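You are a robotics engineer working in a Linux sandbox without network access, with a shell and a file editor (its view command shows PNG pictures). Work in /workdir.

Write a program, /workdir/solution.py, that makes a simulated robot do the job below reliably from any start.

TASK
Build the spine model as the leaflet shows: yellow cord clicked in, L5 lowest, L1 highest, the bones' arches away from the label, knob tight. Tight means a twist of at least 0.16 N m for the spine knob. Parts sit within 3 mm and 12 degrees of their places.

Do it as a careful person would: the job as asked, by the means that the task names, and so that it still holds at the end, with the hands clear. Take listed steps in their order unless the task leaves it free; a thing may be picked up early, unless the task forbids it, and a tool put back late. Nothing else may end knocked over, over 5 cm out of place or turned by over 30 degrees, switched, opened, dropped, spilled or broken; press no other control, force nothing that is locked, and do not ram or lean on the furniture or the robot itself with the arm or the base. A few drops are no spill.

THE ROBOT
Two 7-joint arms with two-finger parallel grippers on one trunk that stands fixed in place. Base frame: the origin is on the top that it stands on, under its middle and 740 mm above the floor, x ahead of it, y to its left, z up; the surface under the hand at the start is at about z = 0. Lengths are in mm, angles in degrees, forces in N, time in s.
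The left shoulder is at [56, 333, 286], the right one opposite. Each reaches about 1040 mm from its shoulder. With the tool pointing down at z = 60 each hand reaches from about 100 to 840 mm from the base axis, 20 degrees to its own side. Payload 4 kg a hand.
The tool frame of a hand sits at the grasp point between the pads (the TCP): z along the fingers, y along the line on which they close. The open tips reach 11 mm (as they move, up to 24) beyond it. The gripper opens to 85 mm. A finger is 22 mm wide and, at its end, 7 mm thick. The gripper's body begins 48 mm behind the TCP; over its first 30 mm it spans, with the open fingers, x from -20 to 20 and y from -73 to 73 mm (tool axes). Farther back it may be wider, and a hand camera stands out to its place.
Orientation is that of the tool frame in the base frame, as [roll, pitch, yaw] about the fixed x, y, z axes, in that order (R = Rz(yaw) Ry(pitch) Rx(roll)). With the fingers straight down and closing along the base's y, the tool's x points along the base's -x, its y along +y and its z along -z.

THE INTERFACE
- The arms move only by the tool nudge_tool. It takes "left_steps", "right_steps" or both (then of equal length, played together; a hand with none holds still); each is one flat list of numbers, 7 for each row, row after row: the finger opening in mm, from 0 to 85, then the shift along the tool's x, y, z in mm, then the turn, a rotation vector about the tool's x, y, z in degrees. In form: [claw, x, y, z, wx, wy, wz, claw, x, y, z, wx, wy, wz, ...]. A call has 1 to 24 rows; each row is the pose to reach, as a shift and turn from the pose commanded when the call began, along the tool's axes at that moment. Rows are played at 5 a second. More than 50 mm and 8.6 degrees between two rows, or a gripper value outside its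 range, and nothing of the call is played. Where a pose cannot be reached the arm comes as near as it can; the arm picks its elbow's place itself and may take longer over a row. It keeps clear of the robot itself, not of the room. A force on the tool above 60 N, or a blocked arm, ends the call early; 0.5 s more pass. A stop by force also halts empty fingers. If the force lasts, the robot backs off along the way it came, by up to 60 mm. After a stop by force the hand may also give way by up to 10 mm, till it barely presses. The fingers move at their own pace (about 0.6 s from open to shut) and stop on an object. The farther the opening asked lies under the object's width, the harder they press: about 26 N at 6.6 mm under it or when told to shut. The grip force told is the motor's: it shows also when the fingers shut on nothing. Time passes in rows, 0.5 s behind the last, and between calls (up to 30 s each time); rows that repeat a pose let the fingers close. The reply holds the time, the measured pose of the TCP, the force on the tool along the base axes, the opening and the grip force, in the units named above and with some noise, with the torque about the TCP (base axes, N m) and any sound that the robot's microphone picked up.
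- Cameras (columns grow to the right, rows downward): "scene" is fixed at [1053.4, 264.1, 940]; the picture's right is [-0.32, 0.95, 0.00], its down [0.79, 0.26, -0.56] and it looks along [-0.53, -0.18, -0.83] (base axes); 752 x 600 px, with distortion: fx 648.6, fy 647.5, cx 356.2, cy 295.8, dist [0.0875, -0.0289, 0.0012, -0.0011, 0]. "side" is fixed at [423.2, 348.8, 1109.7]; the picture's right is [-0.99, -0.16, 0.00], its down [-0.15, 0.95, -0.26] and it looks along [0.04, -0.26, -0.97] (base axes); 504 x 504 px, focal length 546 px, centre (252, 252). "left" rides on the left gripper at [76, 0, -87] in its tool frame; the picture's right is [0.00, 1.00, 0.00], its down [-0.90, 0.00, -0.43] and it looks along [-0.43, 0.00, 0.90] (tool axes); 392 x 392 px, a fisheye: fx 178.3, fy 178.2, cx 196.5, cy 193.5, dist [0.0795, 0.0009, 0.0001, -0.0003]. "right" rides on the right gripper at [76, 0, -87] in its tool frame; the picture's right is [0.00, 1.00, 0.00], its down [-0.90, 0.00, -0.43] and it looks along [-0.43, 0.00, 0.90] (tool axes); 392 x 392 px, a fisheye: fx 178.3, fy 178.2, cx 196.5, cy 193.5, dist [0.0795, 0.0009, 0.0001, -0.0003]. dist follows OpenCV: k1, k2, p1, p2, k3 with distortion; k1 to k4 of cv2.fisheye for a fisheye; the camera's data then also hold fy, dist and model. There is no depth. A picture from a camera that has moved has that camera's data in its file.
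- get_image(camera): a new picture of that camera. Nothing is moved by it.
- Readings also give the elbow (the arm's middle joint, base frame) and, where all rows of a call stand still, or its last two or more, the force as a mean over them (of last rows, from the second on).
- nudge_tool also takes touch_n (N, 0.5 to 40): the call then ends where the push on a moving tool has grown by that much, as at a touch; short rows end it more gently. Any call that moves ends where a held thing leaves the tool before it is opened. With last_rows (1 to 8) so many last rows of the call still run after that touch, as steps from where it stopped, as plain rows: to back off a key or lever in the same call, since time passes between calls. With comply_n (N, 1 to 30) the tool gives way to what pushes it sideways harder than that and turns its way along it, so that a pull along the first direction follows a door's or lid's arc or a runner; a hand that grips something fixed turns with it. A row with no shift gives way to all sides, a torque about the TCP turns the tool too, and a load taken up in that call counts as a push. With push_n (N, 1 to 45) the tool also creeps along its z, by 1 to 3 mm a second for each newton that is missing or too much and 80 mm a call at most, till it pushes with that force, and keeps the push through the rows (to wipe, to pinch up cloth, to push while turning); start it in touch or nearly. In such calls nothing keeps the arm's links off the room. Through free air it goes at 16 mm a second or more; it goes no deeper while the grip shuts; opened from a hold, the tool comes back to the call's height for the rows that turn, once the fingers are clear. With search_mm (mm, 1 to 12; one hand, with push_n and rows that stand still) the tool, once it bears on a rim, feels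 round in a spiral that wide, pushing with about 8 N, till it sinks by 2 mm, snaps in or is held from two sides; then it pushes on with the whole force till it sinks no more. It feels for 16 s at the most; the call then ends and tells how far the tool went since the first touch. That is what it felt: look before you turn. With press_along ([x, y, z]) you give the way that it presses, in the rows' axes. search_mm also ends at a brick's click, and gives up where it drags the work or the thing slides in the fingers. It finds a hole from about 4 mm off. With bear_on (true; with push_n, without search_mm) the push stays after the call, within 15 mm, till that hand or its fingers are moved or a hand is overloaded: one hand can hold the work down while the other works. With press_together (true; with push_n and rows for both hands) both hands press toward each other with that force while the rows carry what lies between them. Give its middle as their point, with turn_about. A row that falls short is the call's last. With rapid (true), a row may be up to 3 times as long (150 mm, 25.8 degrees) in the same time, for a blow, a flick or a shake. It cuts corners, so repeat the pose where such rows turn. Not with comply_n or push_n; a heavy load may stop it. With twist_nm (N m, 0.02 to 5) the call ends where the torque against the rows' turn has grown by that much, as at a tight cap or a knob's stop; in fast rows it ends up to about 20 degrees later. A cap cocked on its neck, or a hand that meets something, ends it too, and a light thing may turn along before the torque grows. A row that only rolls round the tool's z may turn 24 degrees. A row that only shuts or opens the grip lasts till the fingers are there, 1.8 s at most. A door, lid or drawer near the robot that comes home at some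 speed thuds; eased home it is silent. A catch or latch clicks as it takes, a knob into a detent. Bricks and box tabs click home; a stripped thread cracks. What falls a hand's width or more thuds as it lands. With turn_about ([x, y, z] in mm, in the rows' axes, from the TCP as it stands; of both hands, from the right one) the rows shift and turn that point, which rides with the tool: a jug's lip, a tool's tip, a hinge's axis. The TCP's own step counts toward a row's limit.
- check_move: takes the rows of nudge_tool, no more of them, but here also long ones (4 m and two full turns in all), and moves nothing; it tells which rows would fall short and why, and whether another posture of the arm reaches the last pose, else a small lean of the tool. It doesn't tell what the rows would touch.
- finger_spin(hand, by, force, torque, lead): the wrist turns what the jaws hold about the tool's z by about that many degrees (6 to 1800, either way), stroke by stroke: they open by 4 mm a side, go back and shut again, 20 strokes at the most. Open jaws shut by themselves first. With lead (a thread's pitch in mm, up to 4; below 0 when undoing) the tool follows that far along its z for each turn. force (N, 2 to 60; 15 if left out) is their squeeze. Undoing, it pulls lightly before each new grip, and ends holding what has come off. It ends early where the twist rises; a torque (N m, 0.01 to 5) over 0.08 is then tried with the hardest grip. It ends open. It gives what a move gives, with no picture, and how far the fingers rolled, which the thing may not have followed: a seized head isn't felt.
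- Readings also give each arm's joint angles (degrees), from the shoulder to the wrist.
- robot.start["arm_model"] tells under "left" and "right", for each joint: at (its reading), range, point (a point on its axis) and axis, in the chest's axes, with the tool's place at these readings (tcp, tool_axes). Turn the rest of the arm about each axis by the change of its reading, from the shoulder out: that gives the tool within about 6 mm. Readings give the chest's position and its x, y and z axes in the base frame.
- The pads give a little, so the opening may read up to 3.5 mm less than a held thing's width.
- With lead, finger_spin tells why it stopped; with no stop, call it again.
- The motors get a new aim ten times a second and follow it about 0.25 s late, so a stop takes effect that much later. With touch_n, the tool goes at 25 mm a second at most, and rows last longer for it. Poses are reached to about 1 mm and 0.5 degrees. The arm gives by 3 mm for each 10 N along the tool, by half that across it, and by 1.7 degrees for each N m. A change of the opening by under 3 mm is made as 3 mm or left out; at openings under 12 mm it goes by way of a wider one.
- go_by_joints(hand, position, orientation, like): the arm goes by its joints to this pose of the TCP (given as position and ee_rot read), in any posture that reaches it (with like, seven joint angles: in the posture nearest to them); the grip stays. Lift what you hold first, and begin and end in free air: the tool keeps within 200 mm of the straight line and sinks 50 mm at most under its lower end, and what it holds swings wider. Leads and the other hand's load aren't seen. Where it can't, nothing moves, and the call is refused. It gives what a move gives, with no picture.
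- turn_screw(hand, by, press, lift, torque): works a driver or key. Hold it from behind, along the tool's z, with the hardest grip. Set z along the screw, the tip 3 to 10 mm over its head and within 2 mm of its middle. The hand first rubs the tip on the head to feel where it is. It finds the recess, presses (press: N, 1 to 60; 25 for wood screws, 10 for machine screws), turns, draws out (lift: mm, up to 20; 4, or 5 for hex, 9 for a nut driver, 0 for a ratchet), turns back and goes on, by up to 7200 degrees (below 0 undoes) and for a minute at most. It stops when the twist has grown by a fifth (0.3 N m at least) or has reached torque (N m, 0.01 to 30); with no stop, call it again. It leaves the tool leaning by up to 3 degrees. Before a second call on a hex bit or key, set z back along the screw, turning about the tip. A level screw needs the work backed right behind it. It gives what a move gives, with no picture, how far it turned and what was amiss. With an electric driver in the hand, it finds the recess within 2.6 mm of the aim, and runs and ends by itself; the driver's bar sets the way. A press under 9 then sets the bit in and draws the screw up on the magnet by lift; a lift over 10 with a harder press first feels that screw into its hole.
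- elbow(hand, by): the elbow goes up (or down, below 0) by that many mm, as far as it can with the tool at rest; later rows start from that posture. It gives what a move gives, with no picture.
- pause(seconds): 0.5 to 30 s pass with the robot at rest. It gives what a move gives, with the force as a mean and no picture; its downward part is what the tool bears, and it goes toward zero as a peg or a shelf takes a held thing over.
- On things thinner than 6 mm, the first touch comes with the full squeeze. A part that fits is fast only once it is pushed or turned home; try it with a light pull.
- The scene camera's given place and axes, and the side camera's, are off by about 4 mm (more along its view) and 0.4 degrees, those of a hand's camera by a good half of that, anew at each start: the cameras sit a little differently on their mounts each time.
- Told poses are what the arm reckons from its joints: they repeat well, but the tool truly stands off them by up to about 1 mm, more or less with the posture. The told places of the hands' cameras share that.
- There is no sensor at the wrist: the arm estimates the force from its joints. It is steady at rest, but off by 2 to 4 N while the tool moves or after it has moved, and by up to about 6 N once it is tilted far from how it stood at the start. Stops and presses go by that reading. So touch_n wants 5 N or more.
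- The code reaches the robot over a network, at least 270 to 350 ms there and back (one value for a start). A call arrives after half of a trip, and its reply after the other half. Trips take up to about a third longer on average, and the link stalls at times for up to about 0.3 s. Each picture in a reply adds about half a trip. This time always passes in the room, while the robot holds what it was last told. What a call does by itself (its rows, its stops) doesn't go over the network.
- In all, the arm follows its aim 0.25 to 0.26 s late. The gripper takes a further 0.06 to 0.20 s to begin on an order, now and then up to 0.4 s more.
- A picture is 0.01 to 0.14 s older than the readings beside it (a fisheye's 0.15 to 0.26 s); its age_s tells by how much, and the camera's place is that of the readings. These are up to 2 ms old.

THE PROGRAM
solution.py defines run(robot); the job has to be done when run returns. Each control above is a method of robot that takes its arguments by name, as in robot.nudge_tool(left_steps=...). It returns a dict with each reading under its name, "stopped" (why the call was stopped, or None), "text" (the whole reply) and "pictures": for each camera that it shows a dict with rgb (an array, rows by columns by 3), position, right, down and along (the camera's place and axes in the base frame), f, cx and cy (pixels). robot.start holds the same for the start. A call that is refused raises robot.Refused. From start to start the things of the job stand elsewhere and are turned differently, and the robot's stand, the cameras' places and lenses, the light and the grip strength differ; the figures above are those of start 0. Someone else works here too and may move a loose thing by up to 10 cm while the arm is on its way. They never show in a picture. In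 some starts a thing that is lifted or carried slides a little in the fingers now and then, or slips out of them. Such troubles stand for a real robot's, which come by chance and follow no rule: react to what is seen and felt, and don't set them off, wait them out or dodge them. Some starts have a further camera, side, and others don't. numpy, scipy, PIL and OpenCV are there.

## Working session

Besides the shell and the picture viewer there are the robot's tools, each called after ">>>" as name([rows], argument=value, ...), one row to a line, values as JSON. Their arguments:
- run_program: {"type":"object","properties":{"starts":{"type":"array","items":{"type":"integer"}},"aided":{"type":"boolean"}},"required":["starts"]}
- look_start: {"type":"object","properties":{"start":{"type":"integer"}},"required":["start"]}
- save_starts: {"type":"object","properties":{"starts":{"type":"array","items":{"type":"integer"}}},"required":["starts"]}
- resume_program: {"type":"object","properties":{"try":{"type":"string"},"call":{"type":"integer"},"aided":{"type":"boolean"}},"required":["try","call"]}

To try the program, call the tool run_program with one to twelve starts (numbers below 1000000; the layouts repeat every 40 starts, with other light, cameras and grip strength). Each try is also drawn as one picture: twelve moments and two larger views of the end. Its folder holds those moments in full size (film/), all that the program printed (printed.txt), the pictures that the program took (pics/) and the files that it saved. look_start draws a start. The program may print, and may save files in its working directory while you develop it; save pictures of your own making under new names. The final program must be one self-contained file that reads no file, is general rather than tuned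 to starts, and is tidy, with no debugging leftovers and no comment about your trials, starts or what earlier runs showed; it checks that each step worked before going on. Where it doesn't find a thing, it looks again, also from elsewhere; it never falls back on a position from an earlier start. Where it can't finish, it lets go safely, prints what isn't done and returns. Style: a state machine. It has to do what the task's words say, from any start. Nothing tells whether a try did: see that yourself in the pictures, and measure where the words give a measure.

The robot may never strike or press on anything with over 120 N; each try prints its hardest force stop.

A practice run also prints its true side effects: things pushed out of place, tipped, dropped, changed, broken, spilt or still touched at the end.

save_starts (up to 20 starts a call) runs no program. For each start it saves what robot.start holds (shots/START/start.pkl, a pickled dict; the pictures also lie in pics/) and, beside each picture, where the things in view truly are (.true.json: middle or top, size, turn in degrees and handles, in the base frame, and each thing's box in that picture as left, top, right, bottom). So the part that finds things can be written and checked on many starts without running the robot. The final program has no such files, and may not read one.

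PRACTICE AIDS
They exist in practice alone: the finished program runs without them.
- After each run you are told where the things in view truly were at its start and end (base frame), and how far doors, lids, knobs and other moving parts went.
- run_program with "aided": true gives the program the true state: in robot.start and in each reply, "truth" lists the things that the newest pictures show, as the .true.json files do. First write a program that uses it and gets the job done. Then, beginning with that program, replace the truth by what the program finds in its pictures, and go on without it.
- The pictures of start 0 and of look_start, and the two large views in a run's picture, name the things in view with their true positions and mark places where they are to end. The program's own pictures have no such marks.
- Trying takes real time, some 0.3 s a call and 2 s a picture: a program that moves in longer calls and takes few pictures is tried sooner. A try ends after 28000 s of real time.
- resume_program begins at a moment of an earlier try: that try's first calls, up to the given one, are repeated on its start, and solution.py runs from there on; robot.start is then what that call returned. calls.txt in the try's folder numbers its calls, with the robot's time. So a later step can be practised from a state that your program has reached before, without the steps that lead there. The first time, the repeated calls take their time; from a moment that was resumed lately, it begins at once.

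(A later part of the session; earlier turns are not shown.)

```bash
cd /workdir; cat /tmp/c.py; echo ------; cat devextra.py; echo ------; cat devflip.py; echo -----; cat devhooks.py; echo ----; cat build.py; cat ed.py; cat dev.py; ls -la /tmp/near.pkl
```

```text
from dev import *
np.set_printoptions(precision=2,suppress=True,linewidth=170)
D=pickle.load(open('/tmp/near.pkl','rb'))
def tint(picture, shape, points):
    colours = np.stack([picture.sample(picture.red, points), picture.sample(picture.blue, points)], -1)
    plain = np.array([-0.08, 0.12])
    way = (shape.tip_colour - plain) / np.linalg.norm(shape.tip_colour - plain)
    return (colours - plain) @ way - 2*np.abs((colours - plain) @ [-way[1], way[0]])
span=dict(L5=44,L4=42,L3=45,L2=41,L1=37)
grid = np.array(list(product(range(-12, 13), range(-12, 13), [0])), float)
def off(P,sh,pl,tips):
    t=tint(P,sh,pl(tips[:,None]+grid)); w=np.maximum(t-0.45*t.max(1,keepdims=True),1e-9)
    return np.linalg.norm(w@grid/w.sum(1,keepdims=True),axis=1)
rows=[]
for run,i,u,name,p,yaw,share,pc,mount in D:
    P=Picture(pc,mount); sh=SH[name]; pl=Place(p,yaw); s=span[name]
    up=np.r_[mirrored((s-4,30,18.5)),[[0,63,17.5]]]; ov=np.r_[mirrored((s-3.5,32,10.5)),[[0,63.5,22.5]]]
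    a,b=off(P,sh,pl,up),off(P,sh,pl,ov)
    rows.append([u,a.mean()-b.mean(),a[:2].mean()-b[:2].mean(),np.median(a-b),a.mean(),b.mean(),share,P.position[2]])
R=np.array(rows)
print('upright',np.percentile(R[R[:,0]==0,1:],[0,50,90,99,100],axis=0))
print('over',np.percentile(R[R[:,0]==1,1:],[0,10,50,100],axis=0))
for k in np.argsort(-(R[:,1]+10)*(R[:,0]==0))[:6]: print(D[k][:4],R[k])
------


_choose = Job.choose
def _choose2(self):
    if self.layout.built: return State.FINISH
    if self.layout.trouble is None: self.layout.trouble = np.array([306., 5, 0])
    return _choose(self)
Job.choose = _choose2
------


_choose, _turn = Job.choose, Job.turn_over
_X = dict(todo=list(VERTEBRAE), look=False)
def _turn2(self):
    _X['look'] = True
    return _turn(self)
def _choose2(self):
    layout = self.layout
    if _X['look']:
        v = _X['todo'].pop(0); _X['look'] = False; self.setbacks = self.choices = 0
        t = [t for t in layout.loose if t.shape is v]
        _J['s'] = 'under'
        if t:
            t = t[0]; note('UNDER', v.name, t.place.p, t.place.yaw)
            self.plan.thing = t
            for arm in [self.arms[0]]:
                self.use(arm)
                for g in working_grips(t):
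                    pose = arm.wound(g.pose(t.place)).back(HOVER)
                    if arm.reaches(pose) and path_gap(arm, [arm.above(pose), pose], 85, layout.obstacles()) > 0 and arm.can(arm.route(arm.pose, pose)):
                        arm.travel(pose, opening=85); arm.look(); note('under look', v.name, g.yaw); arm.rise()
        layout.trouble = None
    if not _X['todo']: return State.FINISH
    v = _X['todo'][0]
    STEPS.remove(v); STEPS.insert(0, v)
    for t in layout.loose:
        if t.shape is v: t.shape = OVERTURNED[v]
    if self.choices > 7 or self.setbacks > 2:
        note('SKIP', v.name); _X['todo'].pop(0); self.setbacks = self.choices = 0
        return State.SURVEY
    return _choose(self)
Job.choose, Job.turn_over = _choose2, _turn2
-----


import pickle as _pk, traceback as _tb, time as _tm
_LOG, _PICS, _J = [], [], {}


def _f(v):
    if isinstance(v, (float, np.floating)): return f"{v:.2f}" if abs(v) < 10 else f"{v:.1f}"
    if isinstance(v, np.ndarray): return "[" + " ".join(_f(float(x)) for x in v.ravel()) + "]"
    if isinstance(v, (list, tuple)): return "(" + " ".join(_f(x) for x in v) + ")"
    return str(v)


def note(*a):
    j = _J.get('j')
    t = max(float(x.reply.get('time', 0)) for x in j.arms) if j else 0
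    _LOG.append(f"{t:.0f} p{len(_PICS) - 1} " + " ".join(_f(x) for x in a))
    if not j: print(_LOG[-1])
    else: open('log.txt', 'a').write(_LOG[-1] + "\n")


_look = Arm.look
def _look2(self):
    P = _look(self); j = _J['j']
    d = dict(P.data); d['rgb'] = cv2.imencode('.png', np.ascontiguousarray(d['rgb']))[1]
    pl = lambda q: None if q is None else (q.p.copy(), q.R.copy())
    _PICS.append(dict(pic=d, arm=self.name, mount=self.mount.copy(), width=self.width(), pose=self.measured(), state=_J.get('s'),
                      built=len(j.layout.built), stand=pl(j.layout.stand), hold=pl(j.hold), shape=j.plan and j.plan.thing.shape.name,
                      place=j.plan and pl(j.plan.thing.place), loose=[(t.shape.name, pl(t.place)) for t in j.layout.loose]))
    return P
Arm.look = _look2

_follow = Arm.follow
def _follow2(self, *a, **k):
    ok = _follow(self, *a, **k)
    extra = [x for x in self.reply['text'].split('chest axes')[-1].split('\n')[1:] if x and 'changed by as much' not in x]
    if extra: note('  reply', _J.get('s'), self.measured()[0], self.width(), [x[:150] for x in extra])
    return ok
Arm.follow = _follow2

def _wrap_state(name):
    f = getattr(Job, name)
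    def g(self):
        _J['s'] = name
        try: return f(self)
        except Exception as e:
            note("SETBACK", name, e, "" if isinstance(e, (Setback, self.robot.Refused)) else "BUG " + _tb.format_exc()); raise
    setattr(Job, name, g)
for _s in State:
    if _s is not State.END: _wrap_state(_s.name.lower())


def run(robot):
    j = _J['j'] = Job(robot); t0 = _tm.time()
    try:
        j.run()
    except Exception:
        print(_tb.format_exc()[-900:]); note(_tb.format_exc())
    note('real', _tm.time() - t0)
    _pk.dump(_PICS, open('pics.pkl', 'wb'))
----
import glob,sys,re
s=''.join(open(f).read() for f in sorted(glob.glob('/workdir/src/*.py')))
if 'final' in sys.argv:
    s=''.join(l for l in s.splitlines(True) if not l.rstrip().endswith('# DEV'))
else:
    s+=open('/workdir/devhooks.py').read()
open('/workdir/solution.py','w').write(s); compile(s,'solution.py','exec'); print(len(s.splitlines()),'lines')
def sub(f,a,b):
    f=[x for x in __import__('glob').glob('/workdir/src/*.py') if f in x][0]
    s=open(f).read(); assert s.count(a)==1,(f,s.count(a),a); open(f,'w').write(s.replace(a,b))
import glob,pickle,sys
import lib0
from lib0 import show,data,ortho
for f in sorted(glob.glob('/workdir/src/*.py')):
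    exec(compile(open(f).read(),f,'exec'))
X,Y=np.eye(3)[:2]
def cpic(run,d):
    return Picture(d['pic'],pickle.load(open(glob.glob(f'/workdir/runs/{run}/mount_{d["arm"]}.pkl')[0],'rb')))
def cortho(P,pl,z,x0,x1,y0,y1,res,grid=10):
    a=np.arange(x0,x1,res); b=np.arange(y1,y0,-res)
    L=np.stack(np.broadcast_arrays(a[None,:],b[:,None],z),-1)
    uv=P.project(pl(L)).astype(np.float32)
    im=cv2.remap(np.ascontiguousarray(P.data['rgb']),uv[...,0],uv[...,1],cv2.INTER_CUBIC)
    if grid:
        for g in np.arange(np.ceil(x0/grid)*grid,x1,grid):
            for h in np.arange(np.ceil(y0/grid)*grid,y1,grid):
                cv2.circle(im,(int(round((g-x0)/res)),int(round((y1-h)/res))),1 if (g or h) else 3,(255,0,0),-1)
    return im
LEVEL={(88,86):5,(84,86):4,(90,85):3,(82,85):2,(74,84):1}
def level(t): return LEVEL[tuple(int(v) for v in t['size'][:2])]
def tplace(t):
    n=t['name']; pl=Place(at(t['centre'],0),t['yaw'])
    if n=='vertebra': return Place(pl([0,-(t['size'][1]-31-level(t))/2,0]),t['yaw'])
    if n=='sacrum': return Place(pl([0,-11,0]),t['yaw'])
    return pl
def shots():
    from stats import truth
    import os
    for s in sorted(int(x) for x in os.listdir('/workdir/shots')):
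        st=pickle.load(open(f'/workdir/shots/{s}/start.pkl','rb'))
        yield s,[Picture(st['pictures'][c],np.zeros(6)) for c in('left','right')],truth(s)
KIND={'spinal disc':DISC,'sacrum':SACRUM,'spine knob':KNOB,'yellow nerve cord':CORD}
def tshape(t): return VERTEBRAE[5-level(t)] if t['name']=='vertebra' else KIND.get(t['name'])
def tlayout(T):
    L=Layout()
    for t in T:
        sh=tshape(t)
        if sh is CORD: L.block=Place(at(t["centre"],0)); L.loose.append(Thing(CORD,Place(at(t["centre"],6))))
        elif sh: L.loose.append(Thing(sh,tplace(t)))
        elif t['name']=='spine stand': L.stand=tplace(t)
        elif t['name']=='leaflet': L.leaflet=Place(tplace(t)([0,-96.5,0]),t['yaw'])
    if L.leaflet is None: L.leaflet=Place([680,-185,0],180)
    L.bare=(np.abs(TABLE[...,1])<310)&(TABLE[...,0]<1000)
    return L
SH={s.name:s for s in [DISC,SACRUM,KNOB,CORD,STAND]+VERTEBRAE}
def note(*a): pass
def pics(run):
    L=pickle.load(open(glob.glob(f'/workdir/runs/{run}/pics.pkl')[0],'rb'))
    for d in L:
        d['pic']['rgb']=cv2.imdecode(d['pic']['rgb'],1)
        for k in('stand','hold','place'): d[k]=d[k] and Place(d[k][0],R=d[k][1])
        d['shape']=SH.get(d['shape'])
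    return L
def pic(d,mount=None): return Picture(d['pic'],d['mount'] if mount is None else mount,d['width'])
def draw(P,fits=(),pts=(),k=3,crop=None):
    im=cv2.resize(np.ascontiguousarray(P.data['rgb']),None,fx=k,fy=k,interpolation=cv2.INTER_CUBIC)
    q=lambda uv:tuple(int(round(v)) for v in (np.array(uv)+0.5)*k-0.5)
    for f in fits:
        for uv,e,w in zip(P.project(f.place(f.local)),f.edge,f.weight):
            cv2.circle(im,q(uv),1,(255,0,0) if w>0.3 else (0,0,255),-1)
    for p in pts:
        for uv in P.project(np.atleast_2d(p)): cv2.circle(im,q(uv),1,(0,255,0),-1)
    if crop: im=im[crop[1]*k:crop[3]*k,crop[0]*k:crop[2]*k]
    return im
import json
from PIL import Image
def lp(run,n,c='left',mount=np.zeros(6),width=85.0):
    d=json.load(open(f'/workdir/runs/{run}/pics/{n:03d}_{c}.json'))
    d={k:(np.array(v) if isinstance(v,list) else v) for k,v in d.items()}
    d['rgb']=np.array(Image.open(f'/workdir/runs/{run}/pics/{n:03d}_{c}.png').convert('RGB'))
    return Picture(d,mount,width)
-rw-r--r-- 1 agent agent 232669327 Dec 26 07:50 /tmp/near.pkl
```

```bash
cd /workdir; cat src/20_picture.py src/30_fit.py; ls runs | tail -20; head -c 3000 runs/043_start17437/printed.txt
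```

```text
# Pictures, and fitting outlines to them

def ramp(values, none, full):
    return np.clip((values - none) / (full - none), 0, 1)


class Picture:
    """A hand camera's picture, with its lens, its corrected mount and colours relative to the table."""

    def __init__(self, data, mount, opening=85.0):
        self.data, self.opening = data, opening
        self.rgb = np.asarray(data["rgb"], np.float32)
        self.focal = np.array([data["f"], data.get("fy", data["f"])])
        self.centre = np.array([data["cx"], data["cy"]])
        self.remount(mount)
        pixels = np.dstack(np.meshgrid(np.arange(self.rgb.shape[1]), np.arange(self.rgb.shape[0])))
        du, dv = np.moveaxis(pixels - self.centre, 2, 0)
        past_fingers = (dv < 5 + 0.2 * opening) | ((np.abs(du) < 0.66 * opening) & (dv < 1.2 * opening))
        self.clear = ndimage.binary_erosion(self.rgb.max(2) > 6, iterations=3) & past_fingers
        rays = self.rays(pixels)
        ground = self.position - rays * (self.position[2] / np.minimum(rays[..., 2:], -0.05))
        on_table = self.clear & (np.abs(ground[..., 0] - 520) < 520) & (np.abs(ground[..., 1]) < 340)
        smooth = cv2.GaussianBlur(self.rgb, (0, 0), 0.6)
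        log = np.log(smooth + 6)
        colour = np.dstack([log[..., 0] - log[..., 1], log[..., 2] - log[..., 1], log[..., 1]])
        sample = colour[on_table if on_table.sum() > 500 else self.clear]
        warmth = sample[:, 0] - sample[:, 1]
        table = np.median(sample[warmth > np.percentile(warmth, 90) - 0.2], axis=0)
        self.brightness = float(np.exp(table[2]))
        self.red, self.blue, light = np.moveaxis(colour - table, 2, 0).astype(np.float32)
        cool = self.blue - self.red
        bright = ramp(light, 0.0, np.clip(0.6 * np.log(261 / self.brightness), 0.05, 0.2))
        clipped_blue = ramp(smooth[..., 2], 225, 245) * ramp(smooth[..., 2] - smooth[..., 0], 8, 24)
        self.looks = {
            "wood": ramp(cool, 0.3, 0.15) * ramp(cool, -0.3, -0.18),
            "pale": ramp(cool, 0.12, 0.28) * bright,
            "blue": np.maximum(ramp(cool, 0.38, 0.56), clipped_blue) * bright,
            "deep blue": ramp(cool + log[..., 2] - log[..., 0], 0.55, 0.75) * bright,
            "dark": ramp(cool, 0.12, 0.26) * ramp(light, 0.22, 0.02),
            "cream": ramp(cool, 0.45, 0.35) * ramp(light, -0.05, 0.2),
            "brass": ramp(cool, 0.35, 0.15),
            "yellow": ramp(self.blue, -0.12, -0.3),
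            "dull": ramp(light, 0.3, 0.0),
        }

    def remount(self, mount):
        axes = np.array([self.data["right"], self.data["down"], self.data["along"]]).T
        self.position = self.data["position"] + axes @ mount[:3]
        self.axes = axes @ Rotation.from_rotvec(mount[3:], degrees=True).as_matrix()

    def bend(self, angle):
        k = self.data["dist"]
        a2 = angle * angle
        return angle * (1 + a2 * (k[0] + a2 * (k[1] + a2 * (k[2] + a2 * k[3]))))

    def project(self, points):
        d = (points - self.position) @ self.axes
        r = np.hypot(d[..., 0], d[..., 1]) + 1e-9
        return self.centre + self.focal * d[..., :2] * (self.bend(np.arctan2(r, d[..., 2])) / r)[..., None]

    def rays(self, pixels):
        d = (np.asarray(pixels, float) - self.centre) / self.focal
        r = np.hypot(d[..., 0], d[..., 1]) + 1e-9
        angles = np.linspace(0, 1.6, 400)
        angle = np.interp(r, self.bend(angles), angles)
        return np.concatenate([d * (np.sin(angle) / r)[..., None], np.cos(angle)[..., None]], -1) @ self.axes.T

    def sample(self, image, points):
        uv = self.project(points)
        return ndimage.map_coordinates(image, [uv[..., 1], uv[..., 0]], order=1)

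    def sees(self, points):
        return self.sample(self.clear.astype(np.float32), points) > 0.99

    def steepness(self, point):
        """1 for a point straight under the camera, 0 for one level with it."""
        d = self.position - point
        return float(d[2] / np.linalg.norm(d))


class Place:
    """Where a part is: the foot of its hole and its orientation."""

    def __init__(self, p, yaw=0.0, R=None):
        self.p = np.array(p, float)
        self.R = turn("z", yaw) if R is None else R
        self.yaw = bearing(self.R[:, 0] - np.cross(UP, self.R[:, 1]))
        self.lean = float(np.degrees(np.arccos(np.clip(self.R[2, 2], -1, 1))))

    def __call__(self, local):
        return self.p + np.asarray(local, float) @ self.R.T

    def within(self, p, R):
        """This place in the frame (p, R)."""
        return Place((self.p - p) @ R, R=R.T @ self.R)

    def carried(self, p, R):
        """This place, given in the frame (p, R), in the base frame."""
        return Place(p + R @ self.p, R=R @ self.R)

    def moved(self, motion, pivot=None):
        """Shifted by motion[:3] and turned about the pivot by the rotation vector motion[3:]."""
        pivot = self.p if pivot is None else pivot
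        spin = Rotation.from_rotvec(motion[3:], degrees=True).as_matrix()
        return Place(pivot + motion[:3] + spin @ (self.p - pivot), R=spin @ self.R)


ON_TABLE = np.eye(6)[[0, 1, 5]] * [[4.0], [4.0], [5.0]]
AS_GRIPPED = np.diag([2.0, 0.8, 0.01, 0.01, 0.01, 3.0])
AS_SLID = np.diag([3.0, 0.8, 3.0, 0.3, 6.0, 3.0])
AS_SWUNG = np.diag([0.5, 0.8, 0.01, 0.5, 4.0, 0.01])
MOUNT_SPREAD = np.array([3.0, 3.0, 3.0, 0.4, 0.4, 0.4])


def slopes(function, x):
    """How the function's values change with each entry of x."""
    values = function(x)
    return np.stack([(function(x + 0.01 * e) - values) / 0.01 for e in np.eye(len(x))], 1)


def find_edges(picture, image, points, normals, tangents, reach):
    """Looks along each normal for the place where the image falls most steeply."""
    start = picture.project(points)
    along = picture.project(points + 0.3 * tangents) - start
    across = np.stack([along[:, 1], -along[:, 0]], 1)
    across /= np.linalg.norm(across, axis=1, keepdims=True) + 1e-9
    outward = picture.project(points + 0.3 * normals) - start
    across *= np.where((across * outward).sum(1) < 0, -1, 1)[:, None]
    steps = np.arange(-reach - 1.5, reach + 1.51, 0.25)
    uv = start[:, None] + steps[:, None] * across[:, None]
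    profile = ndimage.map_coordinates(image, [uv[..., 1], uv[..., 0]], order=1, mode="nearest")
    fall = np.maximum(-4 * ndimage.gaussian_filter1d(profile, 1.5, axis=1, order=1, mode="nearest"), 0)
    best = np.argmax(fall * np.exp(-0.5 * (steps / reach) ** 2) * (np.abs(steps) <= reach), axis=1)
    strength = fall[np.arange(len(best)), best]
    near = np.abs(steps - steps[best][:, None]) <= 1.5
    mass = near * np.maximum(fall - 0.55 * strength[:, None], 0) + 1e-9
    offset = (mass * steps).sum(1) / mass.sum(1)
    return start + offset[:, None] * across, across, strength


class Fit:
    """Moves a shape until its outline lies on a picture's edges.

    Each of the freedoms is a motion of the size that is to be expected.
    share tells how much of the outline ends up on an edge."""

    def __init__(self, picture, shape, place, freedoms=ON_TABLE, reaches=(3.5, 2.5, 1.5), pivot=None):
        self.picture = picture
        image, held = shape.image(picture), pivot is not None
        x = np.zeros(len(freedoms) + 1)

        def misses(y):
            return self.misses(place.moved(y[:-1] @ freedoms, pivot), 0.1 * y[-1])

        for reach in reaches:
            now = place.moved(x[:-1] @ freedoms, pivot)
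            self.local, normals, tangents = shape.outline(now.R.T @ (picture.position - now.p), held)
            self.edge, self.across, strength = find_edges(picture, image, now(self.local), normals @ now.R.T,
                                                          tangents @ now.R.T, reach)
            points = now(self.local)
            shown = shape.off_pads(picture, points) if held else shape.shown(picture, points, normals @ now.R.T)
            firm = shown * np.clip(strength / (0.08 * picture.brightness) - 0.25, 0, 1)
            for _ in range(3):
                miss, slope = misses(x), slopes(misses, x)
                self.weight = firm / (1 + (miss / (0.3 * reach)) ** 2)
                x -= np.linalg.solve(slope.T @ (self.weight[:, None] * slope) + 0.2 * np.eye(len(x)),
                                     slope.T @ (self.weight * miss) + 0.2 * x)
        self.place = place.moved(x[:-1] @ freedoms, pivot)
        self.share = float(np.sum((np.abs(misses(x)) < 0.7) & (firm > 0.2)) / (shown.sum() if held else len(shown)))

    def misses(self, place, swell):
        return ((self.picture.project(place(self.local)) - self.edge) * self.across).sum(1) + swell


def agree(groups, mount):
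    """One place on the table for each group of fits, the camera mount that suits them all, and the scatter left."""
    def misses(x):
        rows = []
        for fits, y in zip(groups, x[6:].reshape(-1, 4)):
            place = fits[0].place.moved(y[:3] @ ON_TABLE)
            for fit in fits:
                fit.picture.remount(x[:6])
                flipped = 180 * round((fit.place.yaw - fits[0].place.yaw) / 180)    # a disc fits either way round
                rows.append(np.sqrt(fit.weight) * fit.misses(Place(place.p, place.yaw + flipped), y[3]))
        return np.concatenate(rows)

    x = np.r_[mount, np.zeros(4 * len(groups))]
    stiffness = np.diag(np.r_[0.5 / MOUNT_SPREAD, np.full(4 * len(groups), 0.1)] ** 2)
    for _ in range(2):
        miss, slope, step = misses(x), slopes(misses, x), np.zeros(len(x))
        for _ in range(20):
            weight = 1 / np.hypot(1, (miss + slope @ step) / 0.4)
            step = -np.linalg.solve(slope.T @ (weight[:, None] * slope) + stiffness,
                                    slope.T @ (weight * miss) + stiffness @ x)
        x += step
    places = [fits[0].place.moved(y[:3] @ ON_TABLE) for fits, y in zip(groups, x[6:].reshape(-1, 4))]
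    return places, x[:6], float(np.median(np.abs(misses(x))))
039_start74189
039_start778904
039_start809996
039_start96510
040_start142802
040_start17437
040_start237923
040_start28718
040_start358004
040_start39999
040_start462885
040_start50480
040_start577166
040_start66121
040_start698447
040_start934568
041_start39999
042_start39999
043_start17437
043_start66121
Setback in survey: the left arm did not get where it was sent.
Setback in survey: the left arm did not get where it was sent.
Setback in survey: the left arm did not get where it was sent.
Setback in survey: the left arm did not get where it was sent.
Setback in survey: the left arm did not get where it was sent.
Setback in survey: the left arm did not get where it was sent.
Setback in survey: the left arm did not get where it was sent.
Setback in survey: the left arm did not get where it was sent.
Setback in survey: the left arm did not get where it was sent.
Not done: L2, L3, L4, L5, sacrum, cord, disc, disc, disc, disc, disc, L1, disc, knob.
```

```bash
cd /workdir; tail -42 runs/043_start17437/log.txt | cut -c1-330 | head -26; grep -c . runs/043_start17437/calls.txt; grep -n "UNDER\|drawn\|on end\|SKIP" runs/043_start*/log.txt | cut -c1-200
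```

```text
462 p58 under look L3 90.0
473 p59 under look L3 270.0
476 p59 plan L2 left fetch [0.00 -1.00 14.0] 270 0 [558.1 -98.8 25.8] 298.8 [518.6 -9.48 70.8] 228.7 0 10 [51.5 34.2 51.7 70.0 -25.9 87.4 -77.4]
489 p60   drift left [-0.03 -0.33 -1.32]
489 p61 near L2 [0.03 1.50 0.00] 0.03 1.00
495 p61 grip L2 46.8 [0.34 -0.03 -0.02]
505 p61 down [519.5 -9.13 0.40] -77.6
507 p61 plan L2 left  [0.00 0.00 14.0] 270.0 -55 [512.0 -10.8 25.3] 229.4 [561.3 26.4 105.0] 91.6 0 22 [50.8 39.1 32.9 54.2 -19.9 91.3 -37.0]
518 p63 near L2 [0.22 -0.41 0.00] -0.45 1.00
524 p63 grip L2 46.8 [0.54 -0.07 0.66]
533 p64 on end [561.8 26.8 71.4] [-1.00 -1.00 -0.40] 46.8 
538 p65 drawn [527.3 -34.2 50.3] [-0.80 1.90 3.00] 46.8 None 
542 p66 let go 
556 p68   cannot 15 left hand would fall short: row 6, 7, 8, 9, 10, 11, 12, 13, 14, 15 (row 6: joint 6, 7 at its end (1 is at the shoulder); short by 6.0 mm and 7.0 degrees; another posture of the arm reaches the last pose)
564 p69   short left [240.0 -120.0 330.0] 248.2 0.00 [286.3 -13.5 327.9] [101.0 59.3 121.4 88.1 123.7 -117.5 -175.3] [5.00 -31.0 496.1] 0, 0.0, 1.0]]
564 p69 SETBACK survey the left arm did not get where it was sent 
579 p71   cannot 15 left hand would fall short: row 6, 7, 8, 9, 10, 11, 12, 13, 14, 15 (row 6: joint 6, 7 at its end (1 is at the shoulder); short by 6.0 mm and 7.0 degrees; another posture of the arm reaches the last pose)
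587 p72   short left [240.0 -120.0 330.0] 248.2 0.00 [288.7 -11.0 329.5] [100.6 59.0 121.1 87.6 124.2 -117.5 -175.5] [7.90 -30.1 498.1] 0, 0.0, 1.0]]
587 p72 SETBACK survey the left arm did not get where it was sent 
602 p74   cannot 15 left hand would fall short: row 6, 7, 8, 9, 10, 11, 12, 13, 14, 15 (row 6: joint 6, 7 at its end (1 is at the shoulder); short by 6.0 mm and 7.0 degrees; another posture of the arm reaches the last pose)
610 p75   short left [240.0 -120.0 330.0] 248.2 0.00 [288.3 -11.9 329.6] [100.8 59.0 121.1 87.6 124.1 -117.4 -175.3] [7.00 -30.1 498.1] 0, 0.0, 1.0]]
610 p75 SETBACK survey the left arm did not get where it was sent 
625 p77   cannot 15 left hand would fall short: row 6, 7, 8, 9, 10, 11, 12, 13, 14, 15 (row 6: joint 6, 7 at its end (1 is at the shoulder); short by 6.0 mm and 7.0 degrees; another posture of the arm reaches the last pose)
633 p78   short left [240.0 -120.0 330.0] 248.2 0.00 [288.7 -10.8 329.2] [100.5 58.9 121.0 87.8 124.0 -117.6 -175.4] [8.90 -29.9 498.0] 0, 0.0, 1.0]]
633 p78 SETBACK survey the left arm did not get where it was sent 
648 p80   cannot 15 left hand would fall short: row 6, 7, 8, 9, 10, 11, 12, 13, 14, 15 (row 6: joint 6, 7 at its end (1 is at the shoulder); short by 6.0 mm and 7.0 degrees; another posture of the arm reaches the last pose)
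354
runs/043_start17437/log.txt:15:160 p17 on end [683.9 96.4 69.8] [1.10 2.30 4.10] 54.8 
runs/043_start17437/log.txt:16:164 p18 drawn [669.5 165.0 49.0] [-0.50 -3.00 6.20] 54.8 None 
runs/043_start17437/log.txt:24:192 p25 UNDER L5 [667.9 168.9 0.00] -167.9
runs/043_start17437/log.txt:31:257 p30 on end [717.1 -27.9 69.8] [-1.40 -1.20 0.40] 52.0 
runs/043_start17437/log.txt:32:261 p31 drawn [648.9 -23.0 50.1] [0.30 -1.70 5.60] 52.0 None 
runs/043_start17437/log.txt:38:296 p40 UNDER L4 [645.1 -15.1 0.00] -91.4
runs/043_start17437/log.txt:48:395 p47 on end [560.4 198.7 71.9] [-1.40 0.90 1.50] 49.6 
runs/043_start17437/log.txt:49:399 p48 drawn [544.7 130.4 51.1] [-0.90 2.10 4.60] 49.2 None 
runs/043_start17437/log.txt:55:436 p57 UNDER L3 [529.6 121.3 0.00] -16.5
runs/043_start17437/log.txt:66:533 p64 on end [561.8 26.8 71.4] [-1.00 -1.00 -0.40] 46.8 
runs/043_start17437/log.txt:67:538 p65 drawn [527.3 -34.2 50.3] [-0.80 1.90 3.00] 46.8 None 
runs/043_start66121/log.txt:16:162 p17 on end [595.6 45.4 70.9] [1.90 0.30 0.90] 54.7 
runs/043_start66121/log.txt:17:166 p18 drawn [630.0 105.0 49.4] [1.20 -1.10 4.50] 54.7 None 
runs/043_start66121/log.txt:25:191 p25 UNDER L5 [622.8 107.7 0.00] 133.0
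runs/043_start66121/log.txt:36:286 p32 on end [717.5 224.1 70.7] [-0.70 0.20 -0.50] 52.0 
runs/043_start66121/log.txt:37:290 p33 drawn [690.9 287.7 48.8] [-0.60 0.70 2.30] 52.0 None 
runs/043_start66121/log.txt:46:318 p40 UNDER L4 [681.2 299.0 0.00] -167.0
runs/043_start66121/log.txt:59:414 p47 on end [545.3 166.6 70.3] [2.30 -1.20 1.80] 49.6 
runs/043_start66121/log.txt:60:419 p48 drawn [569.0 231.9 48.2] [-0.50 -0.70 3.40] 49.3 None 
runs/043_start66121/log.txt:68:449 p55 UNDER L3 [573.1 238.0 0.00] 156.4
runs/043_start66121/log.txt:75:510 p60 on end [617.6 -63.5 71.2] [0.00 -1.40 -1.60] 46.9 
runs/043_start66121/log.txt:76:515 p61 drawn [553.9 -90.1 49.4] [-0.10 0.90 3.10] 46.9 None 
runs/043_start66121/log.txt:82:549 p70 UNDER L2 [555.1 -87.8 0.00] -74.2
runs/043_start66121/log.txt:98:726 p85 on end [482.9 269.7 71.7] [0.70 1.60 1.90] 43.9 
runs/043_start66121/log.txt:99:730 p86 drawn [493.1 337.7 48.8] [0.70 1.00 2.40] 43.9 None 
runs/043_start66121/log.txt:107:776 p94 UNDER L1 [499.4 351.3 0.00] 161.2
```

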